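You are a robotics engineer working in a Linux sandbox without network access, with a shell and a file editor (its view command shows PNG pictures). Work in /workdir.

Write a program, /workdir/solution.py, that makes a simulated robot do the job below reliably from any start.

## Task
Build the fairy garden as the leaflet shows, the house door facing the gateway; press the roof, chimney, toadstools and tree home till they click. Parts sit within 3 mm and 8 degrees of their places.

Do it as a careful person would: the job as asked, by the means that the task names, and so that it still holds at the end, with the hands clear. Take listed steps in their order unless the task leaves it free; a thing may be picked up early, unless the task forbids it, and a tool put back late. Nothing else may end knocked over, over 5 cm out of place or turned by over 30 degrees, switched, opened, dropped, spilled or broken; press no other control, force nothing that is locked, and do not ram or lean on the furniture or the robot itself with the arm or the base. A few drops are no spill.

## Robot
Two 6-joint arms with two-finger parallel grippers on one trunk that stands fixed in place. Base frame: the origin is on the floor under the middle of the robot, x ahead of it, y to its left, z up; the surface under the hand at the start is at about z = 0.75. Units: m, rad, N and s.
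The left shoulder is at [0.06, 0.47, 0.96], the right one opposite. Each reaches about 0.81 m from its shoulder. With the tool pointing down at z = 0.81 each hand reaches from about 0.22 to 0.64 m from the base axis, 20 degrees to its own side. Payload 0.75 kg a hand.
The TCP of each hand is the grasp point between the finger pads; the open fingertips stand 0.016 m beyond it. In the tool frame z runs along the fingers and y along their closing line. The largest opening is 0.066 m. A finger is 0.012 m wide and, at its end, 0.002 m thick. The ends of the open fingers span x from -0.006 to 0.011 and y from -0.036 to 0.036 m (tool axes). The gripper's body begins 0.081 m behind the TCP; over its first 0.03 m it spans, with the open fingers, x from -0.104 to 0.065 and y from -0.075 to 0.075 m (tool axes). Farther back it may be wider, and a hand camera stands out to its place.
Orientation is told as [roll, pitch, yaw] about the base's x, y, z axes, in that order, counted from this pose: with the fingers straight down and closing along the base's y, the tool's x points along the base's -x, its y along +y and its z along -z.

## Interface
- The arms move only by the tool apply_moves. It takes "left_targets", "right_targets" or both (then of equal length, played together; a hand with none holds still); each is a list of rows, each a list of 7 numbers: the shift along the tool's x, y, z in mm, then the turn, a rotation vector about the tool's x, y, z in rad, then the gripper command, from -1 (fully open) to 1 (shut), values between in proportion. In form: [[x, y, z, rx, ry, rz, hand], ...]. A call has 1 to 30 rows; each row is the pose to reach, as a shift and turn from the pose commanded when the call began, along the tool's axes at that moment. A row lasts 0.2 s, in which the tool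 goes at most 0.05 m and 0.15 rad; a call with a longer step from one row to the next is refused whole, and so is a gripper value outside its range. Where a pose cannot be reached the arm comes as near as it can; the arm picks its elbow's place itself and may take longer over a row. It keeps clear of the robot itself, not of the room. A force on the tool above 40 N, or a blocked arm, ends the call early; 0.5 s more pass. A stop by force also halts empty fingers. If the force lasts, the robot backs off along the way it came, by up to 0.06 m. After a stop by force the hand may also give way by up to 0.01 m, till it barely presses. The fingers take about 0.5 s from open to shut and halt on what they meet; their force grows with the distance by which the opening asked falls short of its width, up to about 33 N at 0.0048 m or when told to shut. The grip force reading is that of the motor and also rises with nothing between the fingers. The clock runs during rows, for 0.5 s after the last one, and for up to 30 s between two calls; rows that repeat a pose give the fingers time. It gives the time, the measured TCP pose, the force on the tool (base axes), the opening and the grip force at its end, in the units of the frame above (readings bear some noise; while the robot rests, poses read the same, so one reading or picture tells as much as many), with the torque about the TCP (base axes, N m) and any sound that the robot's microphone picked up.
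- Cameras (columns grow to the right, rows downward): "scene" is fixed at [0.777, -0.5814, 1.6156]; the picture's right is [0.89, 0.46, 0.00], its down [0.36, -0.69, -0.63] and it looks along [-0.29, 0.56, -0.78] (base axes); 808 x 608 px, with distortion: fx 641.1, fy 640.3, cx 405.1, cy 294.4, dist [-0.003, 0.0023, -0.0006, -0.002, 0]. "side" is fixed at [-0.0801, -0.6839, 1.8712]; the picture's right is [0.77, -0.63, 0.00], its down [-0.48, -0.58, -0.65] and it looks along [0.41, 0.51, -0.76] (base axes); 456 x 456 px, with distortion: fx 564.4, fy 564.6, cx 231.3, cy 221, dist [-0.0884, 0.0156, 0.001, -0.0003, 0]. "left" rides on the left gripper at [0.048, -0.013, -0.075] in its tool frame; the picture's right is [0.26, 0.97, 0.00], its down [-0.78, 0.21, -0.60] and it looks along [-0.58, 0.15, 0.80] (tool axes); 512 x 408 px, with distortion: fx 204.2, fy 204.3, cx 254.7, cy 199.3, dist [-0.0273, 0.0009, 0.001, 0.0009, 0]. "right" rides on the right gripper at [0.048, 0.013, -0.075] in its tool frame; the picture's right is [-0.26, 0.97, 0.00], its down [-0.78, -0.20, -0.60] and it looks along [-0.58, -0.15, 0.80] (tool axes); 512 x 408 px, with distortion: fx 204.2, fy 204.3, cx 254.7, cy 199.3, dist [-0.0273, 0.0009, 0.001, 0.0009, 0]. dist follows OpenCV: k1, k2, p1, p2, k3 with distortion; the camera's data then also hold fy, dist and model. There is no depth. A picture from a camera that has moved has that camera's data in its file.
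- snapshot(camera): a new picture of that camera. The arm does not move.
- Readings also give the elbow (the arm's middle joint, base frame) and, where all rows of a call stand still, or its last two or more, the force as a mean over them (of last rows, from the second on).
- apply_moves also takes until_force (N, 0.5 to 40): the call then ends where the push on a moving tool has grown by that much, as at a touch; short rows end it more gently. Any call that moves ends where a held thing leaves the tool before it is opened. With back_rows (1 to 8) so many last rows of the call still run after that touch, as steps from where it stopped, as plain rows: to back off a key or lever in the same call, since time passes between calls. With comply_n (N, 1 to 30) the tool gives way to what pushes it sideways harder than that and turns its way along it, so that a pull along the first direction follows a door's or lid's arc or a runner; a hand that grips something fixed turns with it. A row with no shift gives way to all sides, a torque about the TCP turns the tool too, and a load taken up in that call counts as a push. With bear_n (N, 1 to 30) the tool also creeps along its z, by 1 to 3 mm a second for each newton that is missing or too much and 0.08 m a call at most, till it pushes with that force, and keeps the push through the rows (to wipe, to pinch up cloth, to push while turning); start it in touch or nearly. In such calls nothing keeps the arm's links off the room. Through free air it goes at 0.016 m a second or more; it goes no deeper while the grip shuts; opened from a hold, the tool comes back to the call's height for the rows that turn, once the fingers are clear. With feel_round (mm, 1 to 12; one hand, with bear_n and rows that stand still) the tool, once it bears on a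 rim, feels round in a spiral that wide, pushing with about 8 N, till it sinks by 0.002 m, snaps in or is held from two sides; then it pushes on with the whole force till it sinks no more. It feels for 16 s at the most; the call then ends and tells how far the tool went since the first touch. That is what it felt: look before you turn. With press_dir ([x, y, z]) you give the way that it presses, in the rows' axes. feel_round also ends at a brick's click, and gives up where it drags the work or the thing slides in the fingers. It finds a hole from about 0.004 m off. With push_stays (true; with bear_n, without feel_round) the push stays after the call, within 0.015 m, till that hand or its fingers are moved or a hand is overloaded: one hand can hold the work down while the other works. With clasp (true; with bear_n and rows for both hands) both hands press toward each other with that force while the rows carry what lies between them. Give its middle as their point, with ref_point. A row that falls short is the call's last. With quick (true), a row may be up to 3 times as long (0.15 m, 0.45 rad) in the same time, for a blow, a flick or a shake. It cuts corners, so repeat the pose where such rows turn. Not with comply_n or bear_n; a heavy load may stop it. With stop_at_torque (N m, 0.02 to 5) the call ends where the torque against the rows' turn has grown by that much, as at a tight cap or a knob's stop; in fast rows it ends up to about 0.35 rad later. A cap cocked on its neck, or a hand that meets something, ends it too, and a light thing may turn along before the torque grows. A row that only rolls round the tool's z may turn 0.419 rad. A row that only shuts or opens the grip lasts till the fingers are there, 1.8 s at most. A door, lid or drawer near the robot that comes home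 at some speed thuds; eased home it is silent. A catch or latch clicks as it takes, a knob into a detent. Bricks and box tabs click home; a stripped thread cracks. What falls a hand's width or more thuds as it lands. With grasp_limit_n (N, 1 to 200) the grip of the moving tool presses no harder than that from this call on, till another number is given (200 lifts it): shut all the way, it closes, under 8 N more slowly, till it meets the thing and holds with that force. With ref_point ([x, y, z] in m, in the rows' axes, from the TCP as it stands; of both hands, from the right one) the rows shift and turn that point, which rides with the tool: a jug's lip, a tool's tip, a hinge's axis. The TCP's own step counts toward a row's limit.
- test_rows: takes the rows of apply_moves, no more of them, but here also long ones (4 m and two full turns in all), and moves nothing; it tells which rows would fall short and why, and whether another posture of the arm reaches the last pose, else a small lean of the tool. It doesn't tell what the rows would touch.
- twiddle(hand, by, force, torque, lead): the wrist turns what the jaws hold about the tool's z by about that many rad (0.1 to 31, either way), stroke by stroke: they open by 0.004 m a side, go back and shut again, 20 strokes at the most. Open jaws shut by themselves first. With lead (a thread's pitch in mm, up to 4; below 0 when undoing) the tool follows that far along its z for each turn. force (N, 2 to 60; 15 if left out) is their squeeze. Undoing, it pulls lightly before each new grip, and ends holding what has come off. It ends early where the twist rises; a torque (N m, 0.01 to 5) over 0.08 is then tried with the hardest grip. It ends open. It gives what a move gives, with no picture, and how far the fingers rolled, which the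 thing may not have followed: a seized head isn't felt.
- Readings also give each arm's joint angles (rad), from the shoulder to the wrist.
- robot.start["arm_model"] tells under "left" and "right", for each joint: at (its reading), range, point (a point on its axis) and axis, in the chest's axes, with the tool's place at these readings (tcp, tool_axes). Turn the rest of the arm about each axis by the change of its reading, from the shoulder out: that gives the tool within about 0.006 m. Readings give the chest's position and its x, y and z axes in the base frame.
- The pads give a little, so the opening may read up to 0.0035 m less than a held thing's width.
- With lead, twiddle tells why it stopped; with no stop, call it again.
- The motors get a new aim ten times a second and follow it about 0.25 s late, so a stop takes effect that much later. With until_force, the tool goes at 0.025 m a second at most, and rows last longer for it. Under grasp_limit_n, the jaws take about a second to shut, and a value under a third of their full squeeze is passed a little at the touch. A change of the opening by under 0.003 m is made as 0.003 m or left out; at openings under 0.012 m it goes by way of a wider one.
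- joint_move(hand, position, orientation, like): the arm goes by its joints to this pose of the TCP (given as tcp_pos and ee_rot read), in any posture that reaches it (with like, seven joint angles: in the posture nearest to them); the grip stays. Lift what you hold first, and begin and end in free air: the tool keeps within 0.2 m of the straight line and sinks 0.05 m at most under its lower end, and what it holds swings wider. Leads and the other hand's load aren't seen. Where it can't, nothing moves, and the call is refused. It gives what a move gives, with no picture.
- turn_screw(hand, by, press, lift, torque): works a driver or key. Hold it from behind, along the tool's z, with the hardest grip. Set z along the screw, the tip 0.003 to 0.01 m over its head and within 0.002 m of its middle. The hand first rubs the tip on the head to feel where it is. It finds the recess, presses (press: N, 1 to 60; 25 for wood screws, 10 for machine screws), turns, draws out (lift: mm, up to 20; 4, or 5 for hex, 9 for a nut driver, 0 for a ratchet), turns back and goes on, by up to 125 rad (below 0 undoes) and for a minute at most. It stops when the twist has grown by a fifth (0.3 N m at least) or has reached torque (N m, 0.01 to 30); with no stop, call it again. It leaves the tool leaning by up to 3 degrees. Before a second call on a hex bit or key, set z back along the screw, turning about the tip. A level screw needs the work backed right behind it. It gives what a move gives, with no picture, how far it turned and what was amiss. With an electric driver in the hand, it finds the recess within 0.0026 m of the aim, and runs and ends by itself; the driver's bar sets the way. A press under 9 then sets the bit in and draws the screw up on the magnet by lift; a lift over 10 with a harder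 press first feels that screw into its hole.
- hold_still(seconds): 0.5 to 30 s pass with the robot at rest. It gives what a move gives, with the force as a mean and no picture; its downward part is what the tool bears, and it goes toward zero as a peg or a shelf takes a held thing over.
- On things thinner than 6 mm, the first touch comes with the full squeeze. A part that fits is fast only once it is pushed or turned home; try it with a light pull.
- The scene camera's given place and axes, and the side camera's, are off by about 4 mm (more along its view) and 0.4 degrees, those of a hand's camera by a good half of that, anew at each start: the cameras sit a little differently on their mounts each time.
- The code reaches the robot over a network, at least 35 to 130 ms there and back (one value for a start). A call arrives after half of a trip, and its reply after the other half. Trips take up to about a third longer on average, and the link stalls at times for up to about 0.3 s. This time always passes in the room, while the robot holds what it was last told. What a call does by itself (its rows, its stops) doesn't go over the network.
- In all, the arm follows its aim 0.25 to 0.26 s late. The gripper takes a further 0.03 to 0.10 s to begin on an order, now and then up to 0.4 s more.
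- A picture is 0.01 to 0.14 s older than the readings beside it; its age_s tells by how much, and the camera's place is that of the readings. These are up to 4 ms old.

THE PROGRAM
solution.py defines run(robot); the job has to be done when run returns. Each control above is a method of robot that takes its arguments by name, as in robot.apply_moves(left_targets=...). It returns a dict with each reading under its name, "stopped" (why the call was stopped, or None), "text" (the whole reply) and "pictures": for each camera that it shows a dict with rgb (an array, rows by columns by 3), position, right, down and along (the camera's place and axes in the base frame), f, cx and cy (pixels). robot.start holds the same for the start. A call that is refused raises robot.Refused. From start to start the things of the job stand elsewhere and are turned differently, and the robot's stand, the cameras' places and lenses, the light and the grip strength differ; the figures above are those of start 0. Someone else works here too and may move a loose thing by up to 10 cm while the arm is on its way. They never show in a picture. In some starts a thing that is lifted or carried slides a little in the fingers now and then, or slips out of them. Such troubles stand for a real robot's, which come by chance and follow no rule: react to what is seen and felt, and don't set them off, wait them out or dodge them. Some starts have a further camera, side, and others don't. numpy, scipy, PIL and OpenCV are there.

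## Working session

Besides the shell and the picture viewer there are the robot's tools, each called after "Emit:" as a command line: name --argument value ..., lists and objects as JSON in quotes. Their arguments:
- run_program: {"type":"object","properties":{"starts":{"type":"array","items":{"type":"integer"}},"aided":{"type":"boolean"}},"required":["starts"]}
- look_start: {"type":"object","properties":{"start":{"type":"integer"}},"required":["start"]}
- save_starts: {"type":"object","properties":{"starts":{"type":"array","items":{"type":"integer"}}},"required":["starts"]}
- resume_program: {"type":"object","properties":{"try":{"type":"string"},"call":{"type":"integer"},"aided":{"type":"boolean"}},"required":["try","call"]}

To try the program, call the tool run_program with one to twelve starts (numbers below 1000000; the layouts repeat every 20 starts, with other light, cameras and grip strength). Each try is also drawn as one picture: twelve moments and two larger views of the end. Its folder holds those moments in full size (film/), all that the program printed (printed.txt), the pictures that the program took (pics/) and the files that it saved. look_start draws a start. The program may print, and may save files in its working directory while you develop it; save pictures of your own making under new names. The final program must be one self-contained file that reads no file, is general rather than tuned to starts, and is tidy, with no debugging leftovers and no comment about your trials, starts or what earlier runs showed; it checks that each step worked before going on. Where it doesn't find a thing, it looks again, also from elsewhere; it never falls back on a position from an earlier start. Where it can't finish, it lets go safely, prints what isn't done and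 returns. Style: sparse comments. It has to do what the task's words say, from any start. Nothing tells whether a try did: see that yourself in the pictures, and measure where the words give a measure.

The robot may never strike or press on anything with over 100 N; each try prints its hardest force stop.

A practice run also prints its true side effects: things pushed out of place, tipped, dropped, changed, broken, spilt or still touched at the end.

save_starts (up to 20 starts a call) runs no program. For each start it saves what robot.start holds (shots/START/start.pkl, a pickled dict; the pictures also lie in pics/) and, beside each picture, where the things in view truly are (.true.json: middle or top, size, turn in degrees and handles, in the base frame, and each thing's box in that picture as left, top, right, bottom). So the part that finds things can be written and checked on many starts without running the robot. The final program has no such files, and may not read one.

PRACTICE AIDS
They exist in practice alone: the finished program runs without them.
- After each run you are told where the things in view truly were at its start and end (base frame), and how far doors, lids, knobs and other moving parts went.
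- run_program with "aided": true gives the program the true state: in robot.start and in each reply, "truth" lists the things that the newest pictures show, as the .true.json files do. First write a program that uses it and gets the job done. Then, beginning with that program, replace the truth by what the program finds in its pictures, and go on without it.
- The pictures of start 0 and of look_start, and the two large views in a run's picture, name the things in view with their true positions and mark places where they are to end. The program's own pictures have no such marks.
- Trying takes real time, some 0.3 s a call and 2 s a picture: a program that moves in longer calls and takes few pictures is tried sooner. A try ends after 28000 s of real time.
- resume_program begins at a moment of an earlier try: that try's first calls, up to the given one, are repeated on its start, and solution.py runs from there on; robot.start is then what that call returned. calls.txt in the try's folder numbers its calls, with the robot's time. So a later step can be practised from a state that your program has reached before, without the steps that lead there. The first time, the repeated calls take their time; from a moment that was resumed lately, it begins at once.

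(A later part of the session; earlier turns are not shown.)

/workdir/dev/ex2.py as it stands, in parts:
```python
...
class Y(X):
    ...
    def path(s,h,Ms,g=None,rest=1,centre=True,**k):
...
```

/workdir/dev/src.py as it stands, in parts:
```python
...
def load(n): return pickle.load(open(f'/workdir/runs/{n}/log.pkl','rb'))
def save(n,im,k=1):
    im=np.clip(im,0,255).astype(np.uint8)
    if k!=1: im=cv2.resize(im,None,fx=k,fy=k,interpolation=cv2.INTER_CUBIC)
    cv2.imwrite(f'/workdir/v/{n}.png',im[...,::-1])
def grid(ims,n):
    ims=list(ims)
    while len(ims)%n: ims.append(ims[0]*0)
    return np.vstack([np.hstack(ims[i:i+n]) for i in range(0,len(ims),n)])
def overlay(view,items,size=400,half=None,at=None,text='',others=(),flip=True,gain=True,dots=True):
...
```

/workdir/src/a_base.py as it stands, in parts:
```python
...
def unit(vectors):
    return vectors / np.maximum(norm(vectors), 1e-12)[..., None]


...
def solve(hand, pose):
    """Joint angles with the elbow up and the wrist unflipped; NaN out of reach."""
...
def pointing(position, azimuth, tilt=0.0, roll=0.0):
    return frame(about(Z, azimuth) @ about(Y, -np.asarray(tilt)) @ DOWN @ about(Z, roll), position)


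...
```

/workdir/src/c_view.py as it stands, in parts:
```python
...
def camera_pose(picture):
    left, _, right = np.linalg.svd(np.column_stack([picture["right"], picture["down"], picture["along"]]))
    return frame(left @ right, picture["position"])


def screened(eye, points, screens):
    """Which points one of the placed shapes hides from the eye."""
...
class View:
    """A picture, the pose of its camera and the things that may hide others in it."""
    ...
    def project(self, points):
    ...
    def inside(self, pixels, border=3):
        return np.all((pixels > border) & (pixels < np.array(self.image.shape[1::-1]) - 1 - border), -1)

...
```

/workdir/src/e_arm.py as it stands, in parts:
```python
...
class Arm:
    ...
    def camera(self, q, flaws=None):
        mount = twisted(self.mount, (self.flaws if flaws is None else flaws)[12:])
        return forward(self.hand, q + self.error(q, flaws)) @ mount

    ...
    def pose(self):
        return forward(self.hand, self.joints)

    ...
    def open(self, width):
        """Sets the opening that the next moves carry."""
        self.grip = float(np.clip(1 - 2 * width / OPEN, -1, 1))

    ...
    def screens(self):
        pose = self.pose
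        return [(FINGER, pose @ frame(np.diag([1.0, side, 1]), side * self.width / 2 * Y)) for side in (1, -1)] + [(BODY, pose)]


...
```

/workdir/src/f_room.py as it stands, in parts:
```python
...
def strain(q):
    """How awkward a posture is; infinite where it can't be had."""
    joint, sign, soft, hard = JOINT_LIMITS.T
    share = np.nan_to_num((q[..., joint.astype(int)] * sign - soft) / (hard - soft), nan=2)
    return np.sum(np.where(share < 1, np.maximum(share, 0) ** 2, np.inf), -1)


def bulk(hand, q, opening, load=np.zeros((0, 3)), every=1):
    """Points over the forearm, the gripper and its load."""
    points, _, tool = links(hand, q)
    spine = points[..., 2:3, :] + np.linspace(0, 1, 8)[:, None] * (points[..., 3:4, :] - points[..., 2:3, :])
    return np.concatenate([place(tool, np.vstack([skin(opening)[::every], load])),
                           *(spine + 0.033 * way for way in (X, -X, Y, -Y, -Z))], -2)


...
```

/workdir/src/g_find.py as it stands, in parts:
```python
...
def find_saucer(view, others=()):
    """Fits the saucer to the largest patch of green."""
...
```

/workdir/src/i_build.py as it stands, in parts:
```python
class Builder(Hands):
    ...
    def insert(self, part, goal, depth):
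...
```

```bash
cd /workdir && cat src/g_find.py src/h_job.py src/i_build.py; cat dev/src.py dev/rec.py dev/exp1.py dev/exp2.py; cat solution.py
```

```text
# ---------------------------------------------------------------- finding things

def shifts(reach, step):
    span = np.arange(-reach, reach + step / 2, step)
    return box(span, span, [0])


def find_saucer(view, others=()):
    """Fits the saucer to the largest patch of green."""
    red, green, blue = cv2.split(cv2.blur(view.image, (3, 3)))
    mask = cv2.morphologyEx(((green > 1.04 * red + 2) & (green > 1.2 * blue)).astype(np.uint8), cv2.MORPH_OPEN, np.ones((5, 5)))
    count, labels, stats, _ = cv2.connectedComponentsWithStats(mask)
    if count < 2:
        return None
    lawn = view.ground(np.argwhere(labels == 1 + stats[1:, cv2.CC_STAT_AREA].argmax())[::5, ::-1], TABLE + LAWN * MM)
    centre = np.r_[cv2.minEnclosingCircle(lawn[:, :2].astype(np.float32))[0], TABLE]
    moves, found = shifts(0.012, 0.003), []
    for pose in frame(about(Z, np.radians(np.arange(0, 360, 3))), centre):
        pixels, normals, flow, _, _ = view.outline(SAUCER, pose, others)
        score = view.match(pixels + np.moveaxis(flow[..., :3] @ moves.T, 2, 0), normals)
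        found.append((score.max(), shifted(pose, moves[score.argmax()])))
    basis = spread((0.004, 0.004, 0.005), (0.005, 0.005, 0.03))
    return max((seek(SAUCER, pose, basis, [view], others) for _, pose in sorted(found, key=lambda f: -f[0])[:4]),
               key=lambda fit: fit.score)


# ---------------------------------------------------------------- the job

UNSEEN = [box((0.2, 0.9), (-0.7, 0.7), [TABLE + 0.1]), box((0.68, 0.9), (-0.35, 0.4), [2])]


class Thing:
    def __init__(self, name, shape, pose=None, kind=None):
        self.name, self.shape, self.pose, self.kind = name, shape, pose, kind
        self.holder, self.held, self.base, self.seat = None, None, None, None

    def solids(self):
        if self.shape is SAUCER:
            return [place(self.pose, lathe((127, LAWN), sides=32) * MM)]
        return [place(self.pose, piece) for piece in self.shape.pieces]

    @property
    def middle(self):
        return place(self.pose, self.shape.middle)[0]


class Hands:
    """Both arms among the things: looking, travelling, gripping."""

    def __init__(self, robot):
        self.robot = robot
        self.arms = {hand: Arm(robot, hand) for hand in HANDS}
        self.things, self.unknown = [], UNSEEN

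    def other(self, arm):
        return self.arms[HANDS[arm.hand == "left"]]

    def update(self):
        for thing in self.things:
            if thing.holder:
                thing.pose = thing.holder.pose @ thing.held
            elif thing.base:
                thing.pose = thing.base.pose @ thing.seat

    def room(self, *without):
        standing = [thing for thing in self.things if thing.pose is not None and not thing.holder and thing not in without]
        return Room(self.unknown + [solid for thing in standing for solid in thing.solids()])

    def others(self, *without):
        self.update()
        return [(thing.shape, thing.pose) for thing in self.things if thing.pose is not None and thing not in without]

    def load(self, arm):
        return np.vstack([np.zeros((0, 3))] + [place(thing.held, thing.shape.corners[::2])
                                               for thing in self.things if thing.holder is arm])

    def neighbour(self, arm):
        other = self.other(arm)
        return cKDTree(bulk(other.hand, other.joints, other.width, self.load(other)))

    def travel(self, arm, goal):
        if norm(goal - arm.joints) > 0.03:
            arm.bias = np.zeros(6)
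            arm.follow(route(arm, goal, self.room(), self.neighbour(arm), self.load(arm)))

    def park(self, arm):
        self.travel(arm, PARKED[arm.hand])

    def look(self, arm):
        picture = self.robot.snapshot(camera=arm.hand)["pictures"][arm.hand]
        q = solve(arm.hand, camera_pose(picture) @ inverse(arm.mount))
        view = View(picture, arm.camera(q), arm.screens()[:2] + self.other(arm).screens())
        view.readings = q
        return view

    def vantage(self, arm, points, distance, dislike, without=()):
        """Moves the hand's camera to where it sees the points well; dislike rates the lines of sight."""
        azimuth, tilt, lean, away = np.array(list(product(np.arange(24) * np.pi / 12, np.arange(-0.3, 1.1, 0.22),
                                                          (0.1, 0.35, 0.65, 0.95), distance * np.array([1, 1.2, 1.5, 2])))).T
        tools = pointing(np.zeros(3), azimuth, tilt)
        rays = np.einsum("nij,nj->ni", tools[:, :3, :3], np.c_[-np.sin(lean), 0 * lean, np.cos(lean)])
        eyes = points.mean(0) - rays * away[:, None]
        tools = shifted(tools, eyes - tools[:, :3, :3] @ arm.mount[:3, 3])
        q = solve(arm.hand, tools)
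        cost = strain(q) + 3 * np.log(away / distance) + dislike(rays) + 0.5 * lean + 0.15 * np.nan_to_num(norm(q - arm.joints))
        order = np.argsort(cost)[:min(400, np.isfinite(cost).sum())]
        cloud = bulk(arm.hand, q[order], OPEN, every=5)
        clear = ((self.room().sunk(cloud)[..., 2].max(1) < -20)
                 & np.isinf(self.neighbour(arm).query(cloud, distance_upper_bound=0.04)[0].min(1)))
        best, screens = (np.inf, None), self.others(*without) + self.other(arm).screens()
        for k in order[clear][:60]:
            if cost[k] < best[0]:
                best = min(best, (cost[k] + 8 * screened(eyes[k], points, screens).mean(), k))
        if best[1] is not None:
            arm.open(OPEN)
            self.travel(arm, q[best[1]])
        return best[1] is not None


def sloping(elevation, azimuth=None):
    """Rates lines of sight by how far they are from this slope and bearing."""
    def dislike(rays):
        aside = 0 if azimuth is None else wrap(heading(rays) - azimuth)
        return 4 * (np.arcsin(-rays[:, 2]) - elevation) ** 2 + 2 * aside ** 2
    return dislike


class Builder(Hands):
    def locate(self, arm):
        """A picture, with the arm's place corrected by the saucer in it."""
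        view, pose = self.look(arm), self.saucer.pose
        fit = seek(SAUCER, pose, camera_spread(view, pose, 0.002, 0.008), [view], self.others(self.saucer))
        if fit.score > 0.4:
            arm.correct(pose @ inverse(fit.pose))
            view.pose, view.screens[:2] = arm.camera(view.readings), arm.screens()[:2]
        return view

    def refit(self, thing, views, shift, turning, axes=np.eye(3)):
        basis = spread(np.multiply(shift, MM), np.radians(turning), thing.middle - thing.pose[:3, 3], axes)
        return seek(thing.shape, thing.pose, basis, views, self.others(thing))

    def pick(self, part, move):
        arm = self.arms[move.hand]
        self.park(self.other(arm))
        arm.open(OPEN)
        self.travel(arm, solve(arm.hand, backed(part.pose @ move.grasp, BACK)))
        part.pose = self.refit(part, [self.look(arm)], (5, 5, 1.5), (0.4, 0.4, 0 if part.kind.round and part.pose[2, 2] > 0.99 else 6)).pose
        tool = part.pose @ move.grasp
        arm.open(opening_for(move.width))
        arm.go(backed(tool, 0.012), step=0.012)
        arm.nudge(np.eye(4), backed(tool, 0.005))
        arm.nudge(np.eye(4), tool)
        off = gap(np.eye(4), inverse(tool) @ arm.pose)
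        arm.fingers(0)
        part.holder, part.held = arm, inverse(move.grasp @ twisted(np.eye(4), off * (1, 0, 1, 0, 1, 0)))
        arm.go(shifted(arm.pose, 0.025 * Z), step=0.012)
        print("  pick", part.name, "off", off * 1000, "width", arm.width, move.width)

    def sight(self, arm, part, watching):
        views = [self.locate(a) for a in [arm, self.other(arm)][:1 + watching]]
        self.update()
        fit = self.refit(part, views, (2, 0.7, 2), (1, 3, 1), arm.pose[:3, :3])
        print("  in hand", round(fit.score, 2), gap(part.held, inverse(arm.pose) @ fit.pose) * 1000)
        part.held = inverse(arm.pose) @ fit.pose

    def insert(self, part, goal, depth):
        arm, watcher = part.holder, self.other(part.holder)
        self.travel(arm, solve(arm.hand, shifted(goal, (depth + 0.011) * Z) @ inverse(part.held)))
        self.update()
        points = place(goal, lathe((0.008, depth + 0.003), (0.008, depth + 0.012), (0.02, depth + 0.003), sides=6))
        watching = self.vantage(watcher, points, 0.15, 0.5, [part], goal[:3, 3] - arm.camera(arm.q)[:3, 3])
        self.sight(arm, part, watching)
        for height in (5, 3, 2, 1.5):
            arm.nudge(part.held, shifted(goal, (depth + height * MM) * Z))
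            off = gap(goal, arm.pose @ part.held)
            print("  at", height, off * 1000)
            if height < 5 and norm(off[:2]) < 0.7 * MM:
                break
        for height in (depth / 2, -0.002):
            arm.nudge(part.held, shifted(goal, height * Z), learn=0)
            print("  in", gap(goal, arm.pose @ part.held) * 1000, arm.force)
import glob,sys,pickle,os,time
def source(upto='z'): return ''.join(open(f).read() for f in sorted(glob.glob('/workdir/src/[a-z]_*.py')) if os.path.basename(f)[0]<=upto)
for _f in sorted(glob.glob('/workdir/src/[a-z]_*.py')): exec(compile(open(_f).read(),_f,'exec'))
np.set_printoptions(precision=2,suppress=True,linewidth=200)
def load(n): return pickle.load(open(f'/workdir/runs/{n}/log.pkl','rb'))
def save(n,im,k=1):
    im=np.clip(im,0,255).astype(np.uint8)
    if k!=1: im=cv2.resize(im,None,fx=k,fy=k,interpolation=cv2.INTER_CUBIC)
    cv2.imwrite(f'/workdir/v/{n}.png',im[...,::-1])
def grid(ims,n):
    ims=list(ims)
    while len(ims)%n: ims.append(ims[0]*0)
    return np.vstack([np.hstack(ims[i:i+n]) for i in range(0,len(ims),n)])
def overlay(view,items,size=400,half=None,at=None,text='',others=(),flip=True,gain=True,dots=True):
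    out=[view.outline(s,p,others)[0] for s,p in items]; A=np.vstack(out) if out else np.zeros((0,2))
    if at is None: at=(A.min(0)+A.max(0))/2 if len(A) else np.array(view.image.shape[1::-1])/2
    if half is None: half=max(16,np.abs(A-at).max()*1.25) if len(A) else 250
    k=size/(2*half)*(-1 if flip else 1); M=np.array([[k,0,size/2-k*at[0]],[0,k,size/2-k*at[1]]])
    im=cv2.warpAffine(view.image,M,(size,size),flags=cv2.INTER_CUBIC)
    if gain: im=np.clip(im/np.percentile(im,99).clip(20),0,1)**0.8*255
    im=np.ascontiguousarray(np.clip(im,0,255).astype(np.uint8))
    for P,c in zip(out,[(0,255,255),(255,0,255),(255,255,0),(0,0,255)]*9):
        for p in (P@M[:,:2].T+M[:,2])*dots: cv2.circle(im,(int(p[0]*16),int(p[1]*16)),14,c,-1,16,4)
    cv2.putText(im,text,(3,13),0,0.42,(0,0,0),3,16); cv2.putText(im,text,(3,13),0,0.42,(255,255,255),1,16)
    return im
def read_pose(r,h): return frame(Rotation.from_euler('xyz',r[h+'_ee_rot']).as_matrix()@DOWN,r[h+'_tcp_pos'])
from src import *
import src
def strip(r):
    r=dict(r); r['pictures']={c:{k:v for k,v in p.items() if k!='rgb'} for c,p in r.get('pictures',{}).items()}; return r
class Rec:
    def __init__(s,robot): s.r=robot; s.start=robot.start; s.log=[]; s.last=robot.start; s.tag=''; s.extra={}; s.Refused=robot.Refused; s.truth=robot.start.get('truth'); s.known={}; s.base=0; s.keys=set(robot.start); s.learn(robot.start)
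    def learn(s,r):
        if r.get('truth'):
            s.truth=r['truth']
    def __getattr__(s,name):
        def call(**k):
            r=getattr(s.r,name)(**k)
            if 'clock' in r: s.last=strip(r)
            s.learn(r)
            s.log.append(dict(name=name,k=k,r=strip(r),last=s.last,tag=s.tag))
            if r.get('stopped'): print(s.base+len(s.log),'STOP',r['stopped'])
            for key in r:
                if key not in s.keys and not any(w in key for w in ('truth','joints allow','taken','mean force','stopped in')): print('   #',s.base+len(s.log),key,r[key])
            return r
        return call
    def dump(s): pickle.dump((s.start,s.log),open('log.pkl','wb')); pickle.dump(s.extra,open('extra.pkl','wb'))
def okq(q): return (q[...,2]>0.45)&(q[...,2]<2.6)&(q[...,1]<1.2)&(q[...,4]>0.3)&(q[...,4]<2.1)&(np.abs(q[...,3])<2.0)&(np.abs(q[...,5])<2.8)
def look_pose(arm,point,dist,az,tilt,lean=0.25):
    M=pointing(np.zeros(3),az,tilt); ray=np.array([-np.sin(lean),0,np.cos(lean)])
    return shifted(M,point-place(M,arm.mount[:3,3]+ray*dist)[...,0,:])
def snap(R,arm):
    p=R.snapshot(camera=arm.hand)['pictures'][arm.hand]; q=solve(arm.hand,camera_pose(p)@inverse(arm.mount)); v=View(p,arm.camera(q),arm.screens()[:2]); v.q=q; return v
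def home(h): return pointing([0.3,0.36 if h=='left' else -0.36,0.98],-0.4 if h=='left' else 0.4,0.1)
def calib(R,arms,S,hands=HANDS,sg=None,views=((0.3,0,0.3,0.2),(0.26,0.9,0.5,0.2),(0.26,-0.9,0.5,0.2),(0.22,-0.4,0.3,0.45),(0.22,0.5,0.3,0.45),(0.32,0,0.55,0.3))):
    sg=sg or []; ep=len(S)-1
    for h in hands:
        a=arms[h]; a.bias=np.zeros(6); n=0; c=S[-1][:3,3]+[0,0,0.03]; az0=heading(c-SHOULDER[h])
        for d,az,tilt,lean in views:
            for extra in np.arange(0,0.6,0.05):
                M=look_pose(a,c+unit((SHOULDER[h]-c)*[1,1,0])*extra*0.2,d,az0+az,tilt+extra*0.3,lean)
                if okq(solve(h,M)) and M[2,3]>0.86: break
            else: continue
            a.swing(M); v=snap(R,a); f=seek(SAUCER,S[-1],camera_spread(v,S[-1],*((0.008,0.05) if n==0 else (0.004,0.015))),[v])
            if f.score>0.6 and f.count>60: n+=1; sg.append((h,v.q,ep,inverse(f.pose)@v.pose,sighting_weight(v,f))); S,r=calibrate(arms,sg,S)
        a.go(shifted(a.pose,[0,0,0.02])); a.swing(home(h)); print(h,n,a.flaws*1000)
    return S,sg
def tru(R,name): return [t for t in R.truth if t['name']==name][0]
def tpose(t,z=TABLE): return frame(about(Z,np.radians(t['yaw'])),[*t['centre'][:2],z])
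TRUE={'round stone':'round stepping stone','square stone':'square stepping stone','three-sided stone':'three-sided stepping stone','house':'pot house','roof':'house roof','chimney':'chimney','tall stalk':'tall stalk','short stalk':'short stalk','red cap':'red toadstool cap','orange cap':'orange toadstool cap','flower pot':'little flower pot','gateway':'garden gateway','fence':'fence panel'}
SHEET=[]
def watch_seek(R):
    old=src.seek
    def seek(shape,start,basis,views,others=(),**k):
        f=old(shape,start,basis,views,others,**k)
        for v in views[:3]:
            if shape is not SAUCER or 1: SHEET.append(overlay(v,[(shape,f.pose)],270,text=f'{R.base+len(R.log)} {R.tag} {f.score:.2f} n{f.count} s{f.surprise:.1f}',others=others))
        return f
    src.seek=seek
def sheet(name):
    if SHEET: cv2.imwrite(name+'.jpg',grid(SHEET,6)[...,::-1],[1,90]); SHEET.clear()
from rec import *
def rel(R,name):
    try:
        s=tru(R,'garden saucer'); S=tpose(s); return [(place(inverse(S),np.array(t['centre']))[0].round(4)*1000,t['yaw']-s['yaw'],t['tilt'],t['foot_top_z']) for t in R.truth if t['name']==TRUE[name if name in TRUE else 'fence'] and norm(np.array(t['centre'][:2])-s['centre'][:2])<0.13]
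    except IndexError: return None
def setup(R):
    B=Builder(R); T0=list(R.truth); arms=B.arms
    for h in HANDS: arms[h].swing(home(h))
    R.snapshot(camera='scene'); T0=list(R.truth)
    S,sg=calib(R,arms,[tpose(tru(R,'garden saucer'))]); B.saucer=Thing('saucer',SAUCER,S[0]); B.things.append(B.saucer); B.sg=sg
    fences=[t for t in T0 if t['name']=='fence panel']; B.by={'saucer':B.saucer}
    for name,kind,*_ in STEPS:
        t=fences.pop(0) if 'fence' in name else next((t for t in T0 if t['name']==TRUE.get(name)),None)
        P=None if t is None else tpose(t,t['foot_top_z'][0])
        if t and t['tilt']>5: P=None
        if 'three' in name: P=P@frame(pos=(0,-0.004,0))
        th=Thing(name,kind.shape,P,kind); B.things.append(th); B.by[name]=th
    return B
def direct(B,part,goal):
    room=B.room(part); return min((Move(h,part.kind,grasp_costs(h,part.kind,part.pose,room),grasp_costs(h,part.kind,shifted(goal,0.002*Z),room),goal) for h in HANDS),key=lambda m:m.cost)
def put(B,part,goal):
    arm=part.holder; B.travel(arm,solve(arm.hand,shifted(goal,0.02*Z)@inverse(part.held))); arm.go(shifted(goal,0.005*Z)@inverse(part.held)); arm.nudge(part.held,shifted(goal,-0.001*Z),learn=0); release(B,part); part.pose=goal
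def release(B,part):
    arm=part.holder; B.update(); arm.fingers(opening_for(arm.width+0.002)); part.holder=None; arm.go(backed(arm.pose,BACK),step=0.012)
def drag(B,to):
    S=B.saucer.pose; d=unit(np.r_[to,TABLE]-S[:3,3]); arm=B.arms['left']; az=heading(d); best=None
    for flip,tilt in product((1,-1),np.arange(-0.5,0.6,0.1)):
        g=inverse(S)@pointing(S[:3,3]+d*0.1234+Z*0.0325,az+flip*np.pi/2,tilt)@frame(pos=(-PAD,0,0.002-TIP)); E=frame(S[:3,:3],np.r_[to,TABLE])
        c=strain(solve('left',S@g))+strain(solve('left',E@g))+3*tilt**2
        if best is None or c<best[0]: best=(c,g,E)
    c,g,E=best; print('drag',c); B.park(B.arms['right']); arm.open(OPEN); B.travel(arm,solve('left',backed(S@g,0.04))); B.locate(arm); arm.open(0.022); arm.go(backed(S@g,0.01)); arm.nudge(np.eye(4),S@g); arm.fingers(0); print('rim',arm.width,gap(S@g,arm.pose)*1000)
    held=inverse(arm.pose)@S; arm.go(E@inverse(held),step=0.015,learn=0); print('drag end',gap(E,arm.pose@held)*1000,arm.force,arm.width); B.saucer.pose=frame(S[:3,:3],[*(arm.pose@held)[:2,3],TABLE]); arm.fingers(0.022); arm.go(backed(arm.pose,0.05)); B.park(arm)
    return S
from rec import *
def opening(R):
    B=Builder(R); arms=B.arms; B.views=[]
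    for a in arms.values(): a.follow(a.between(a.joints,PARKED[a.hand]))
    p=R.snapshot(camera='scene')['pictures']['scene']; B.scene=View(p,camera_pose(p)); f=find_saucer(B.scene); print('saucer',f.score)
    S=[frame(about(Z,heading(f.pose[:3,0])),[*f.pose[:2,3],TABLE])]; B.saucer=Thing('saucer',SAUCER,S[0]); B.things.append(B.saucer); sg=[]
    for h,a in arms.items():
        n=0; az0=heading(S[0][:3,3]-SHOULDER[h]); R.tag='calib'
        for d,el,az in ((0.3,1.0,0),(0.22,0.7,0.9),(0.2,1.2,0.5),(0.2,0.6,0),(0.2,1.2,-0.5),(0.22,0.7,-0.9)):
            if not B.vantage(a,place(S[0],lathe((0.06,0.036),sides=6)),d,sloping(el,az0+az)): print('no vantage'); continue
            v=B.look(a); f=seek(SAUCER,S[0],camera_spread(v,S[0],*((0.01,0.05) if n==0 else (0.004,0.015))),[v]); print(h,a.q,round(f.score,2),f.count)
            if f.score>0.6 and f.count>60: n+=1; sg.append((h,v.readings,0,inverse(f.pose)@v.pose,sighting_weight(v,f))); S,r=calibrate(arms,sg,S); B.saucer.pose=S[0]
        R.tag='survey'; side=1 if h=='left' else -1
        for x,y in ((0.62,0.2),(0.62,0.42),(0.36,0.42),(0.36,0.14)):
            if B.vantage(a,np.array([[x,side*y,TABLE+0.02]]),0.23,sloping(1.2),[B.saucer]): B.look(a)
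        B.park(a)
    R.extra.update(S=S,sg=sg,flaws={h:a.flaws for h,a in arms.items()})
    return B
import sys; sys.path.insert(0,'/workdir/dev')
from exp2 import *
def run(robot):
    R=Rec(robot)
    try: opening(R)
    finally: R.dump()
```

View /workdir/start0/pics/000_scene.png

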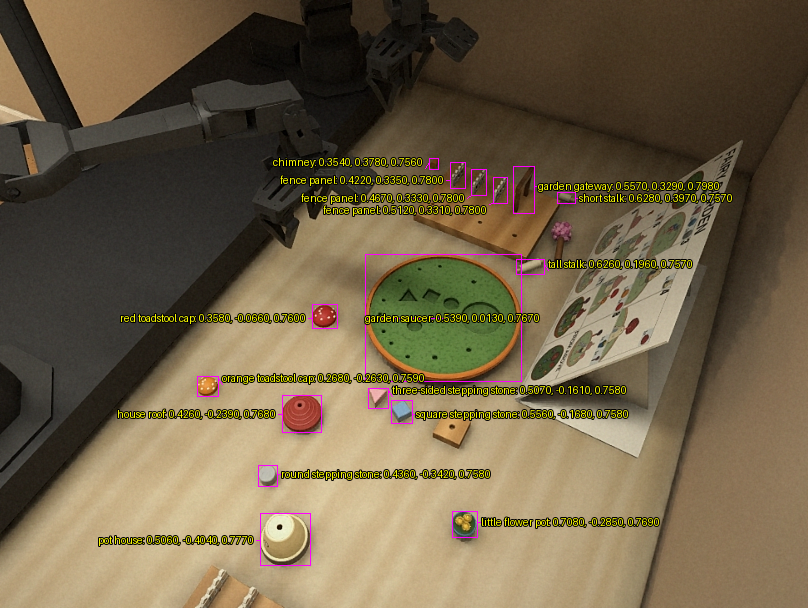

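```bash
cd /workdir && ls runs/013_start27 runs/013_start27/pics | head -60; cat runs/013_start27/printed.txt | head -30; python -c "
import sys; sys.path.insert(0,'dev')
from src import *
s,l=load('013_start27')
for t in s['truth']: print(t)
"
```

```text
runs/013_start27:
calls.txt
extra.pkl
film
film.png
log.pkl
pics
printed.txt
solution.py

runs/013_start27/pics:
000_left.json
000_left.png
000_right.json
000_right.png
000_scene.json
000_scene.png
000_side.json
000_side.png
004_scene.json
004_scene.png
006_left.json
006_left.png
009_left.json
009_left.png
011_left.json
011_left.png
013_left.json
013_left.png
016_left.json
016_left.png
018_left.json
018_left.png
020_left.json
020_left.png
023_left.json
023_left.png
025_left.json
025_left.png
028_left.json
028_left.png
032_right.json
032_right.png
034_right.json
034_right.png
036_right.json
036_right.png
039_right.json
039_right.png
041_right.json
041_right.png
043_right.json
043_right.png
046_right.json
046_right.png
048_right.json
048_right.png
051_right.json
051_right.png
053_right.json
saucer 0.2250711963677234
left [-0.73  0.53  1.16 -0.05  0.86  0.08] 0.33 118
left [-1.03  0.87  0.91  0.8   1.04 -1.34] 0.35 157
left [-0.81  0.86  0.84  0.2   0.89 -0.36] 0.15 186
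left [-0.74  0.86  0.86 -0.04  0.86  0.07] 0.18 187
left [-0.67  0.92  0.72 -0.24  0.96  0.46] 0.15 200
left [-0.52  0.8   1.06 -0.77  0.82  1.19] 0.18 205
right [ 0.65  0.41  1.36  0.11  0.8  -0.18] 0.24 131
right [ 0.44  0.7   1.23  0.85  0.83 -1.35] 0.31 166
right [ 0.59  0.76  1.02  0.32  0.85 -0.6 ] 0.24 167
right [ 0.67  0.72  1.11  0.09  0.74 -0.17] 0.27 159
right [ 0.81  0.75  1.04 -0.38  0.88  0.73] 0.24 159
right [ 0.98  0.71  1.22 -0.86  0.91  1.43] 0.25 171
{'name': 'garden saucer', 'centre': [0.556, 0.056, 0.767], 'size': [0.254, 0.254, 0.035], 'yaw': -91.0, 'tilt': 0, 'foot_top_z': [0.75, 0.785]}
{'name': 'pot house', 'centre': [0.73, -0.238, 0.777], 'size': [0.064, 0.064, 0.054], 'yaw': -10.0, 'tilt': 0, 'foot_top_z': [0.75, 0.804]}
{'name': 'round stepping stone', 'centre': [0.343, -0.174, 0.758], 'size': [0.024, 0.024, 0.017], 'yaw': -155.0, 'tilt': 0, 'foot_top_z': [0.75, 0.767]}
{'name': 'square stepping stone', 'centre': [0.427, -0.115, 0.758], 'size': [0.022, 0.022, 0.017], 'yaw': -125.0, 'tilt': 0, 'foot_top_z': [0.75, 0.767]}
{'name': 'three-sided stepping stone', 'centre': [0.341, -0.024, 0.758], 'size': [0.028, 0.025, 0.017], 'yaw': -78.0, 'tilt': 0, 'foot_top_z': [0.75, 0.767]}
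{'name': 'little flower pot', 'centre': [0.273, -0.043, 0.769], 'size': [0.032, 0.032, 0.038], 'yaw': 77.0, 'tilt': 0, 'foot_top_z': [0.75, 0.788]}
{'name': 'fence panel', 'centre': [0.468, 0.336, 0.78], 'size': [0.05, 0.006, 0.036], 'yaw': -93.0, 'tilt': 0, 'foot_top_z': [0.762, 0.798]}
{'name': 'fence panel', 'centre': [0.513, 0.334, 0.78], 'size': [0.05, 0.006, 0.036], 'yaw': -93.0, 'tilt': 0, 'foot_top_z': [0.762, 0.798]}
{'name': 'fence panel', 'centre': [0.558, 0.331, 0.78], 'size': [0.05, 0.006, 0.036], 'yaw': -93.0, 'tilt': 0, 'foot_top_z': [0.762, 0.798]}
{'name': 'garden gateway', 'centre': [0.603, 0.329, 0.798], 'size': [0.068, 0.008, 0.072], 'yaw': -93.0, 'tilt': 0, 'foot_top_z': [0.762, 0.834]}
{'name': 'house roof', 'centre': [0.537, -0.226, 0.777], 'size': [0.058, 0.058, 0.037], 'yaw': -60.0, 'tilt': 0, 'foot_top_z': [0.759, 0.796]}
{'name': 'chimney', 'centre': [0.469, 0.433, 0.756], 'size': [0.015, 0.015, 0.027], 'yaw': 54.0, 'tilt': 84, 'foot_top_z': [0.746, 0.767]}
{'name': 'tall stalk', 'centre': [0.343, 0.144, 0.757], 'size': [0.015, 0.015, 0.054], 'yaw': -73.0, 'tilt': 90, 'foot_top_z': [0.75, 0.765]}
{'name': 'red toadstool cap', 'centre': [0.338, -0.297, 0.76], 'size': [0.04, 0.04, 0.021], 'yaw': -15.0, 'tilt': 0, 'foot_top_z': [0.75, 0.771]}
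{'name': 'short stalk', 'centre': [0.376, 0.25, 0.757], 'size': [0.015, 0.015, 0.037], 'yaw': -174.0, 'tilt': 90, 'foot_top_z': [0.75, 0.765]}
{'name': 'orange toadstool cap', 'centre': [0.641, -0.282, 0.759], 'size': [0.03, 0.03, 0.017], 'yaw': 38.0, 'tilt': 0, 'foot_top_z': [0.75, 0.767]}
```

```bash
cd /workdir && cat >> dev/src.py <<'EOF'
import json
def picture(run,name):
    p=json.load(open(f'/workdir/runs/{run}/pics/{name}.json')); p['rgb']=cv2.imread(f'/workdir/runs/{run}/pics/{name}.png')[...,::-1]; return p
def pics(run): return sorted(os.path.basename(f)[:-4] for f in glob.glob(f'/workdir/runs/{run}/pics/*.png'))
EOF
cat runs/013_start27/pics/004_scene.json; python -c "
import sys; sys.path.insert(0,'dev')
from src import *
r='013_start27'
p=picture(r,'004_scene'); v=View(p,camera_pose(p)); f=find_saucer(v); print(f.pose,f.score)
red, green, blue = cv2.split(cv2.blur(v.image, (3, 3)))
m=((green > 1.04 * red + 2) & (green > 1.2 * blue))
save('a',np.hstack([v.image,overlay(v,[(SAUCER,f.pose)],608,flip=False)]))
print(m.sum(), v.image[300:310,430:440].mean((0,1)))
"
```

```text
{"position": [0.1538, -0.6738, 1.3918], "right": [0.8521, -0.5234, 0.0], "down": [-0.314, -0.5112, -0.8], "along": [0.4188, 0.6817, -0.6], "f": 622.1, "cx": 405.1, "cy": 294.4, "fy": 621.3, "dist": [-0.003, 0.0023, -0.0006, -0.002, 0], "model": "radial", "age_s": 0.094}[[ 0.65  0.76 -0.    0.58]
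 [-0.76  0.65 -0.   -0.03]
 [-0.    0.    1.    0.75]
 [ 0.    0.    0.    1.  ]] 0.2250711963677234
2478 [ 98.6  124.31  64.85]
```

View /workdir/v/a.png

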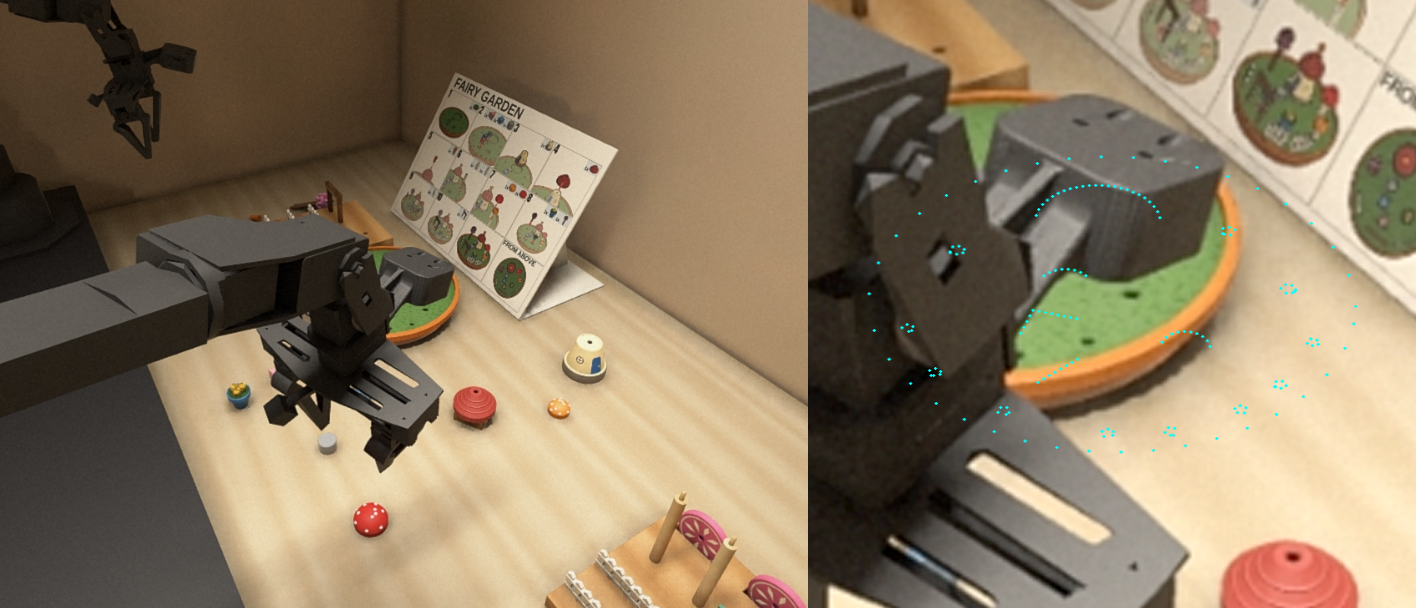

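```bash
cd /workdir && python -c "
import sys; sys.path.insert(0,'dev')
from src import *
for k in range(20):
    s=pickle.load(open(f'shots/{k}/start.pkl','rb')); p=s['pictures']['scene']; print(k,np.array(p['position']),np.array(p['along']),p['f'],list(s['pictures']), s['left_tcp_pos'], s['right_tcp_pos'])
r='013_start24'
n=pics(r); print(n)
ims=[picture(r,x)['rgb'] for x in n if ('left' in x or 'right' in x) and not x.startswith('000')]
save('a',grid([cv2.resize(i,(384,306),interpolation=cv2.INTER_AREA) for i in ims],5))
"
```

```text
0 [ 0.78 -0.58  1.62] [-0.29  0.56 -0.78] 641.1 ['scene', 'right', 'left', 'side'] [0.3652, 0.203, 1.0285] [0.3455, -0.0649, 0.9661]
1 [-0.45 -0.94  2.05] [ 0.52  0.54 -0.67] 838.7 ['scene', 'right', 'left', 'side'] [0.4002, 0.2734, 1.0087] [0.3384, -0.0955, 0.9681]
2 [ 0.66 -0.98  1.73] [-0.18  0.73 -0.66] 838.7 ['scene', 'right', 'left', 'side'] [0.3511, 0.2278, 1.0786] [0.3417, -0.0852, 0.9668]
3 [ 0.14 -0.7   1.94] [ 0.26  0.53 -0.81] 772.3 ['scene', 'right', 'left', 'side'] [0.3089, 0.1746, 1.0671] [0.3465, -0.0591, 1.0138]
4 [ 0.28 -0.74  1.39] [ 0.24  0.76 -0.61] 606.9 ['scene', 'right', 'left', 'side'] [0.261, 0.1263, 1.0931] [0.2711, -0.1002, 1.0773]
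5 [ 0.61 -0.88  1.81] [-0.1   0.68 -0.72] 797.0 ['scene', 'right', 'left', 'side'] [0.2997, 0.1887, 1.0935] [0.339, -0.0954, 0.9945]
6 [-0.04 -0.53  1.95] [ 0.37  0.44 -0.82] 838.7 ['scene', 'right', 'left', 'side'] [0.3441, 0.2377, 1.0023] [0.2861, -0.0305, 1.0494]
7 [ 0.64 -0.66  1.44] [-0.22  0.72 -0.66] 627.9 ['scene', 'right', 'left', 'side'] [0.4359, 0.299, 0.9957] [0.3424, -0.0804, 0.9665]
8 [ 0.8  -0.34  1.7 ] [-0.36  0.32 -0.88] 608.9 ['scene', 'right', 'left', 'side'] [0.3101, 0.17, 1.0722] [0.3428, -0.0784, 0.9663]
9 [ 0.63 -0.79  1.43] [-0.16  0.78 -0.61] 641.2 ['scene', 'right', 'left', 'side'] [0.4209, 0.3448, 0.9958] [0.3463, -0.0649, 1.0341]
10 [0.81 0.52 1.63] [-0.35 -0.45 -0.82] 580.7 ['scene', 'right', 'left', 'side'] [0.37, 0.2813, 1.0893] [0.2759, -0.0849, 1.0679]
11 [ 0.19 -0.57  1.69] [ 0.25  0.57 -0.78] 591.8 ['scene', 'right', 'left', 'side'] [0.3453, 0.2364, 1.0708] [0.2857, -0.0323, 1.0349]
12 [-0.35 -0.77  2.26] [ 0.46  0.45 -0.76] 838.7 ['scene', 'right', 'left', 'side'] [0.338, 0.2459, 1.0612] [0.3478, -0.0469, 0.9662]
13 [ 0.   -0.42  1.61] [ 0.46  0.54 -0.71] 741.0 ['scene', 'right', 'left', 'side'] [0.4269, 0.3673, 1.0069] [0.3509, 0.0113, 0.9649]
14 [ 0.62 -0.56  1.74] [-0.16  0.48 -0.86] 574.2 ['scene', 'right', 'left', 'side'] [0.4583, 0.3519, 1.0105] [0.3484, -0.0466, 1.001]
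15 [ 0.64 -0.57  1.57] [-0.17  0.6  -0.78] 580.1 ['scene', 'right', 'left', 'side'] [0.3577, 0.2165, 1.0521] [0.393, -0.1376, 0.9674]
16 [ 0.27 -0.59  1.52] [ 0.26  0.64 -0.72] 589.5 ['scene', 'right', 'left', 'side'] [0.3066, 0.1775, 1.0574] [0.2707, -0.1016, 1.0683]
17 [ 0.3  -0.59  1.6 ] [ 0.2   0.6  -0.77] 574.2 ['scene', 'right', 'left', 'side'] [0.3295, 0.2585, 1.0638] [0.3434, -0.0757, 0.9889]
18 [0.78 0.51 1.7 ] [-0.27 -0.39 -0.88] 619.7 ['scene', 'right', 'left', 'side'] [0.39, 0.391, 1.0409] [0.351, -0.015, 1.0012]
19 [ 0.53 -0.56  1.6 ] [-0.09  0.65 -0.76] 599.4 ['scene', 'right', 'left', 'side'] [0.3982, 0.3187, 1.0399] [0.348, -0.0457, 0.9658]
['000_left', '000_right', '000_scene', '000_side', '003_scene', '005_left', '008_left', '010_left', '012_left', '015_left', '017_left', '020_left', '022_left', '025_left', '027_left', '031_right', '034_right', '036_right', '038_right', '041_right', '043_right', '045_right', '048_right', '050_right', '053_right']
```

View /workdir/v/a.png

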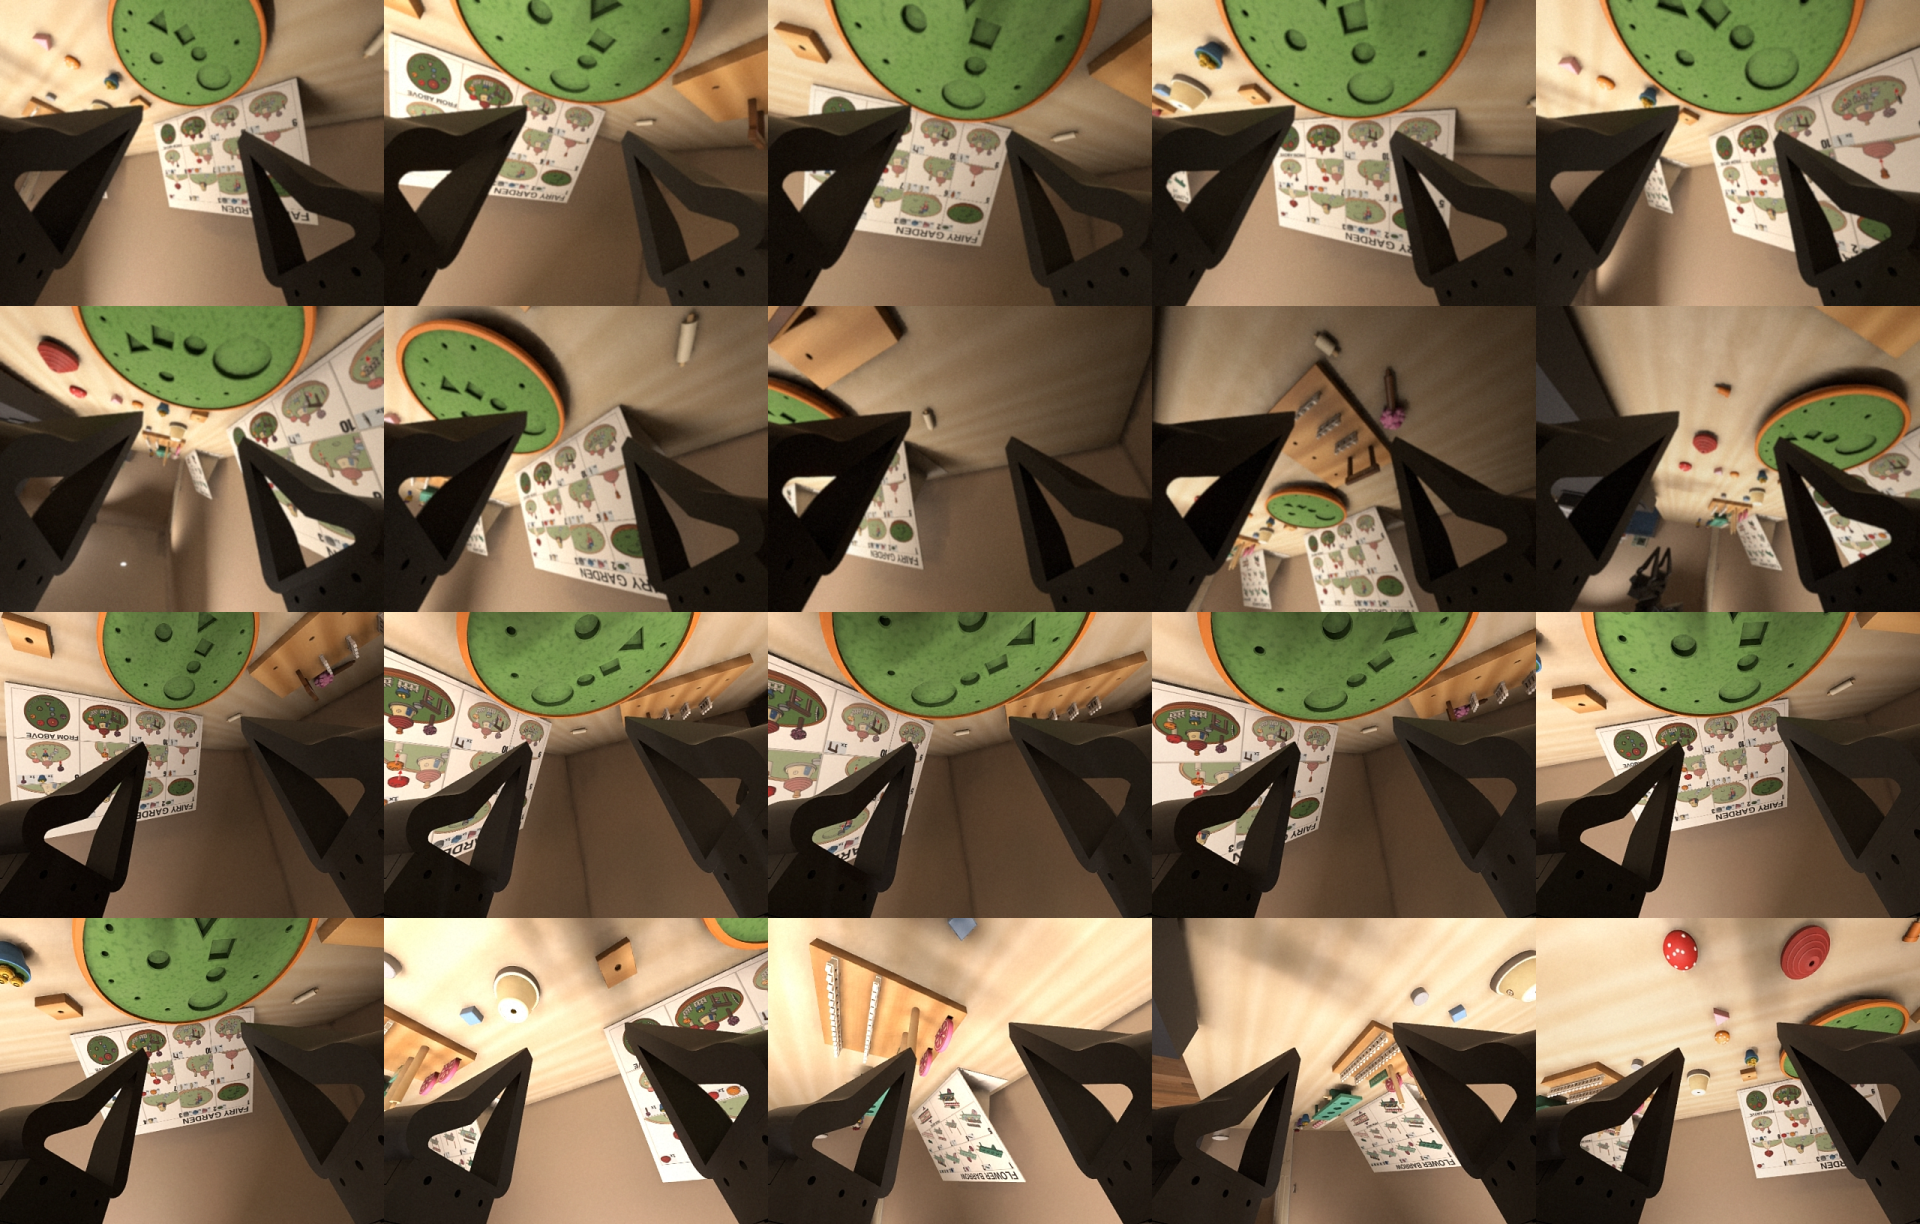

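```bash
cd /workdir && cat > dev/cover.py <<'EOF'
from src import *
s=pickle.load(open('/workdir/shots/0/start.pkl','rb'))
class R: start=s
arms={h:Arm(R,h) for h in HANDS}
SURVEY=[(0.30,0.36,0.95,-0.3,-0.15),(0.44,0.40,0.92,0.25,-0.1),(0.58,0.38,0.92,-0.2,0.15),(0.6,0.26,0.92,0.2,0.4),(0.52,0.12,0.93,-0.5,0.25),(0.44,0.16,0.95,-1.3,0.1),(0.32,0.08,0.93,-0.2,-0.15),(0.40,0.06,0.97,0.2,0.2)]
P=box(np.arange(0.22,0.82,0.005),np.arange(-0.52,0.56,0.005),[0.76]); res=[]
for h,side in zip(HANDS,(1,-1)):
    a=arms[h]
    for x,y,z,az,tilt in SURVEY:
        q=solve(h,pointing([x,y*side,z],az*side,tilt)); a.q=q
        v=View(s['pictures'][h],a.camera(q),a.screens()[:2]); px=v.project(P); ok=v.inside(px,8)&~screened(v.pose[:3,3],P,v.screens)
        J=np.stack([v.project(P+d*1e-3)-px for d in (X,Y)],1); r=np.linalg.svd(J)[1][:,1]; res.append(r*ok)
        if h=='left': b=bulk(h,q,OPEN); print(q,strain(q),b.min(0),b.max(0))
res=np.sort(res,0)[::-1].reshape(len(res),120,-1)
save('a',np.hstack([cv2.applyColorMap(np.clip(res[k]*200,0,255).astype(np.uint8),cv2.COLORMAP_JET)[::-1,::-1,::-1] for k in (0,1,2)]),2.5)
print([np.percentile(res[k],(1,10,50)) for k in range(3)])
EOF
cd dev && python cover.py
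```

```text
[-0.42 -0.14  2.11 -0.02  1.32 -0.11] 0.0 [0.04 0.27 0.93] [0.44 0.5  1.27]
[-0.16  0.24  1.74 -0.04  1.26 -0.4 ] 0.0 [0.15 0.32 0.9 ] [0.58 0.49 1.24]
[-0.17  0.54  1.26 -0.    1.19  0.03] 0.0 [0.23 0.3  0.9 ] [0.69 0.47 1.19]
[-0.45  0.62  1.17  0.28  1.04 -0.76] 0.0 [0.23 0.17 0.9 ] [0.68 0.41 1.17]
[-0.66  0.66  1.03  0.04  1.2  -0.18] 0.0 [0.21 0.04 0.91] [0.62 0.36 1.16]
[-0.66  0.43  1.33 -0.06  1.29  0.65] 0.0 [0.17 0.05 0.93] [0.52 0.39 1.21]
[-0.94  0.51  1.29 -0.1   1.46 -0.72] 0.0 [ 0.14 -0.01  0.91] [0.46 0.34 1.19]
[-0.95  0.58  1.02  0.18  1.45 -1.16] 0.0 [ 0.15 -0.03  0.95] [0.5  0.33 1.19]
[array([0.28, 0.42, 0.8 ]), array([0.  , 0.28, 0.58]), array([0.  , 0.  , 0.42])]
```

View /workdir/v/a.png

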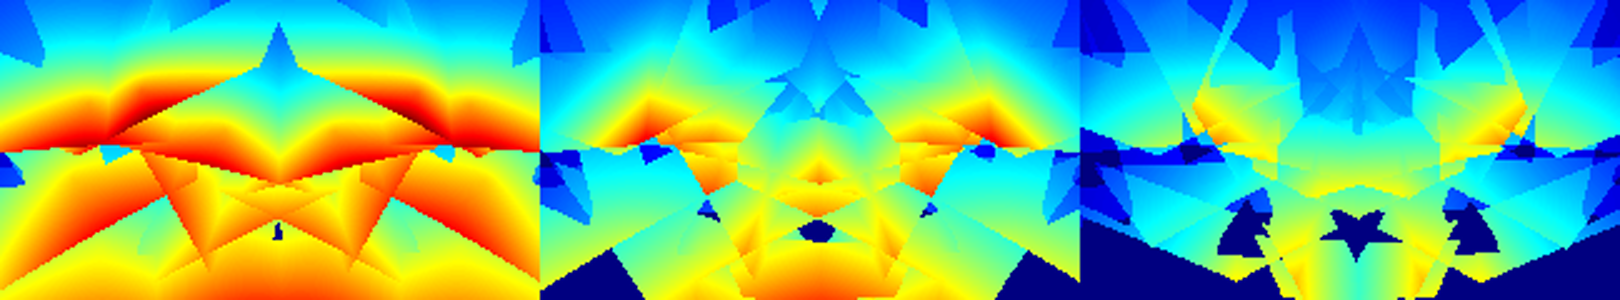

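```bash
cd /workdir && cat > dev/cover.py <<'EOF'
from src import *
s=pickle.load(open('/workdir/shots/0/start.pkl','rb'))
class R: start=s
a=Arm(R,'left')
xs,ys=np.arange(0.24,0.80,0.015),np.arange(-0.51,0.511,0.015)
P=box(xs,ys,[0.76]); C=[];F=[]
v=View(s['pictures']['left'],np.eye(4))
for x,y,z,az,tilt in product((0.26,0.32,0.38,0.44,0.5,0.56,0.62),(0.04,0.12,0.2,0.28,0.36,0.44),(0.92,0.98),(-1.2,-0.8,-0.4,0,0.4,0.8),(-0.4,-0.2,0,0.2,0.4)):
    q=solve('left',pointing([x,y,z],az,tilt))
    if strain(q)>0.15: continue
    b=bulk('left',q,OPEN)
    if b[:,0].max()>0.72 or b[:,1].max()>0.56: continue
    a.q=q; v.pose=a.camera(q); v.screens=a.screens()[:2]; px=v.project(P); ok=v.inside(px,14)
    for d in (0,0.015*X,-0.015*X,0.015*Y,-0.015*Y): ok[ok]=~screened(v.pose[:3,3],P[ok]+d,v.screens)
    J=np.stack([v.project(P+d*1e-3)-px for d in (X,Y)],1); r=np.linalg.svd(J,compute_uv=False)[:,1]*unit(v.pose[:3,3]-P)[:,2]**0.5
    C.append((x,y,z,az,tilt)); F.append((r*ok).reshape(len(xs),-1).astype(np.float32))
F=np.array(F); print(F.shape)
def top(sel):
    A=np.concatenate([F[sel],F[sel][:,:,::-1],np.zeros((2,)+F.shape[1:],np.float32)]); return np.sort(A,0)[::-1][:3]
def gain(sel):
    t=top(sel); A=np.sort(np.stack([F,F[:,:,::-1],F*0+t[0],F*0+t[1]]),0)
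    return (-np.exp(-A[3]/0.3)-0.6*np.exp(-A[2]/0.25)).mean((1,2))
sel=[]
for k in range(8): sel.append(int(gain(sel).argmax()))
for it in range(16): sel.pop(0); sel.append(int(gain(sel).argmax()))
print(sorted(C[k] for k in sel)); res=top(sel)
save('a',np.hstack([cv2.applyColorMap(np.clip(res[k]*200,0,255).astype(np.uint8),cv2.COLORMAP_JET)[::-1,::-1,::-1] for k in (0,1,2)]),6)
print([np.percentile(res[k],(1,10,50)) for k in range(3)])
EOF
cd dev && time python cover.py
```

```text
(1720, 38, 69)
[(0.38, 0.12, 0.92, -0.8, -0.4), (0.38, 0.2, 0.98, 0, -0.4), (0.38, 0.36, 0.92, -1.2, -0.4), (0.5, 0.2, 0.92, 0.8, -0.4), (0.5, 0.36, 0.92, 0.4, -0.4), (0.56, 0.44, 0.92, 0.4, -0.2), (0.62, 0.2, 0.92, -0.8, 0.4), (0.62, 0.2, 0.92, 0, 0.4)]
[array([0.31, 0.48, 0.82]), array([0.29, 0.4 , 0.65]), array([0.  , 0.  , 0.46])]
real	0m15.343s
user	0m15.055s
sys	0m0.439s
```

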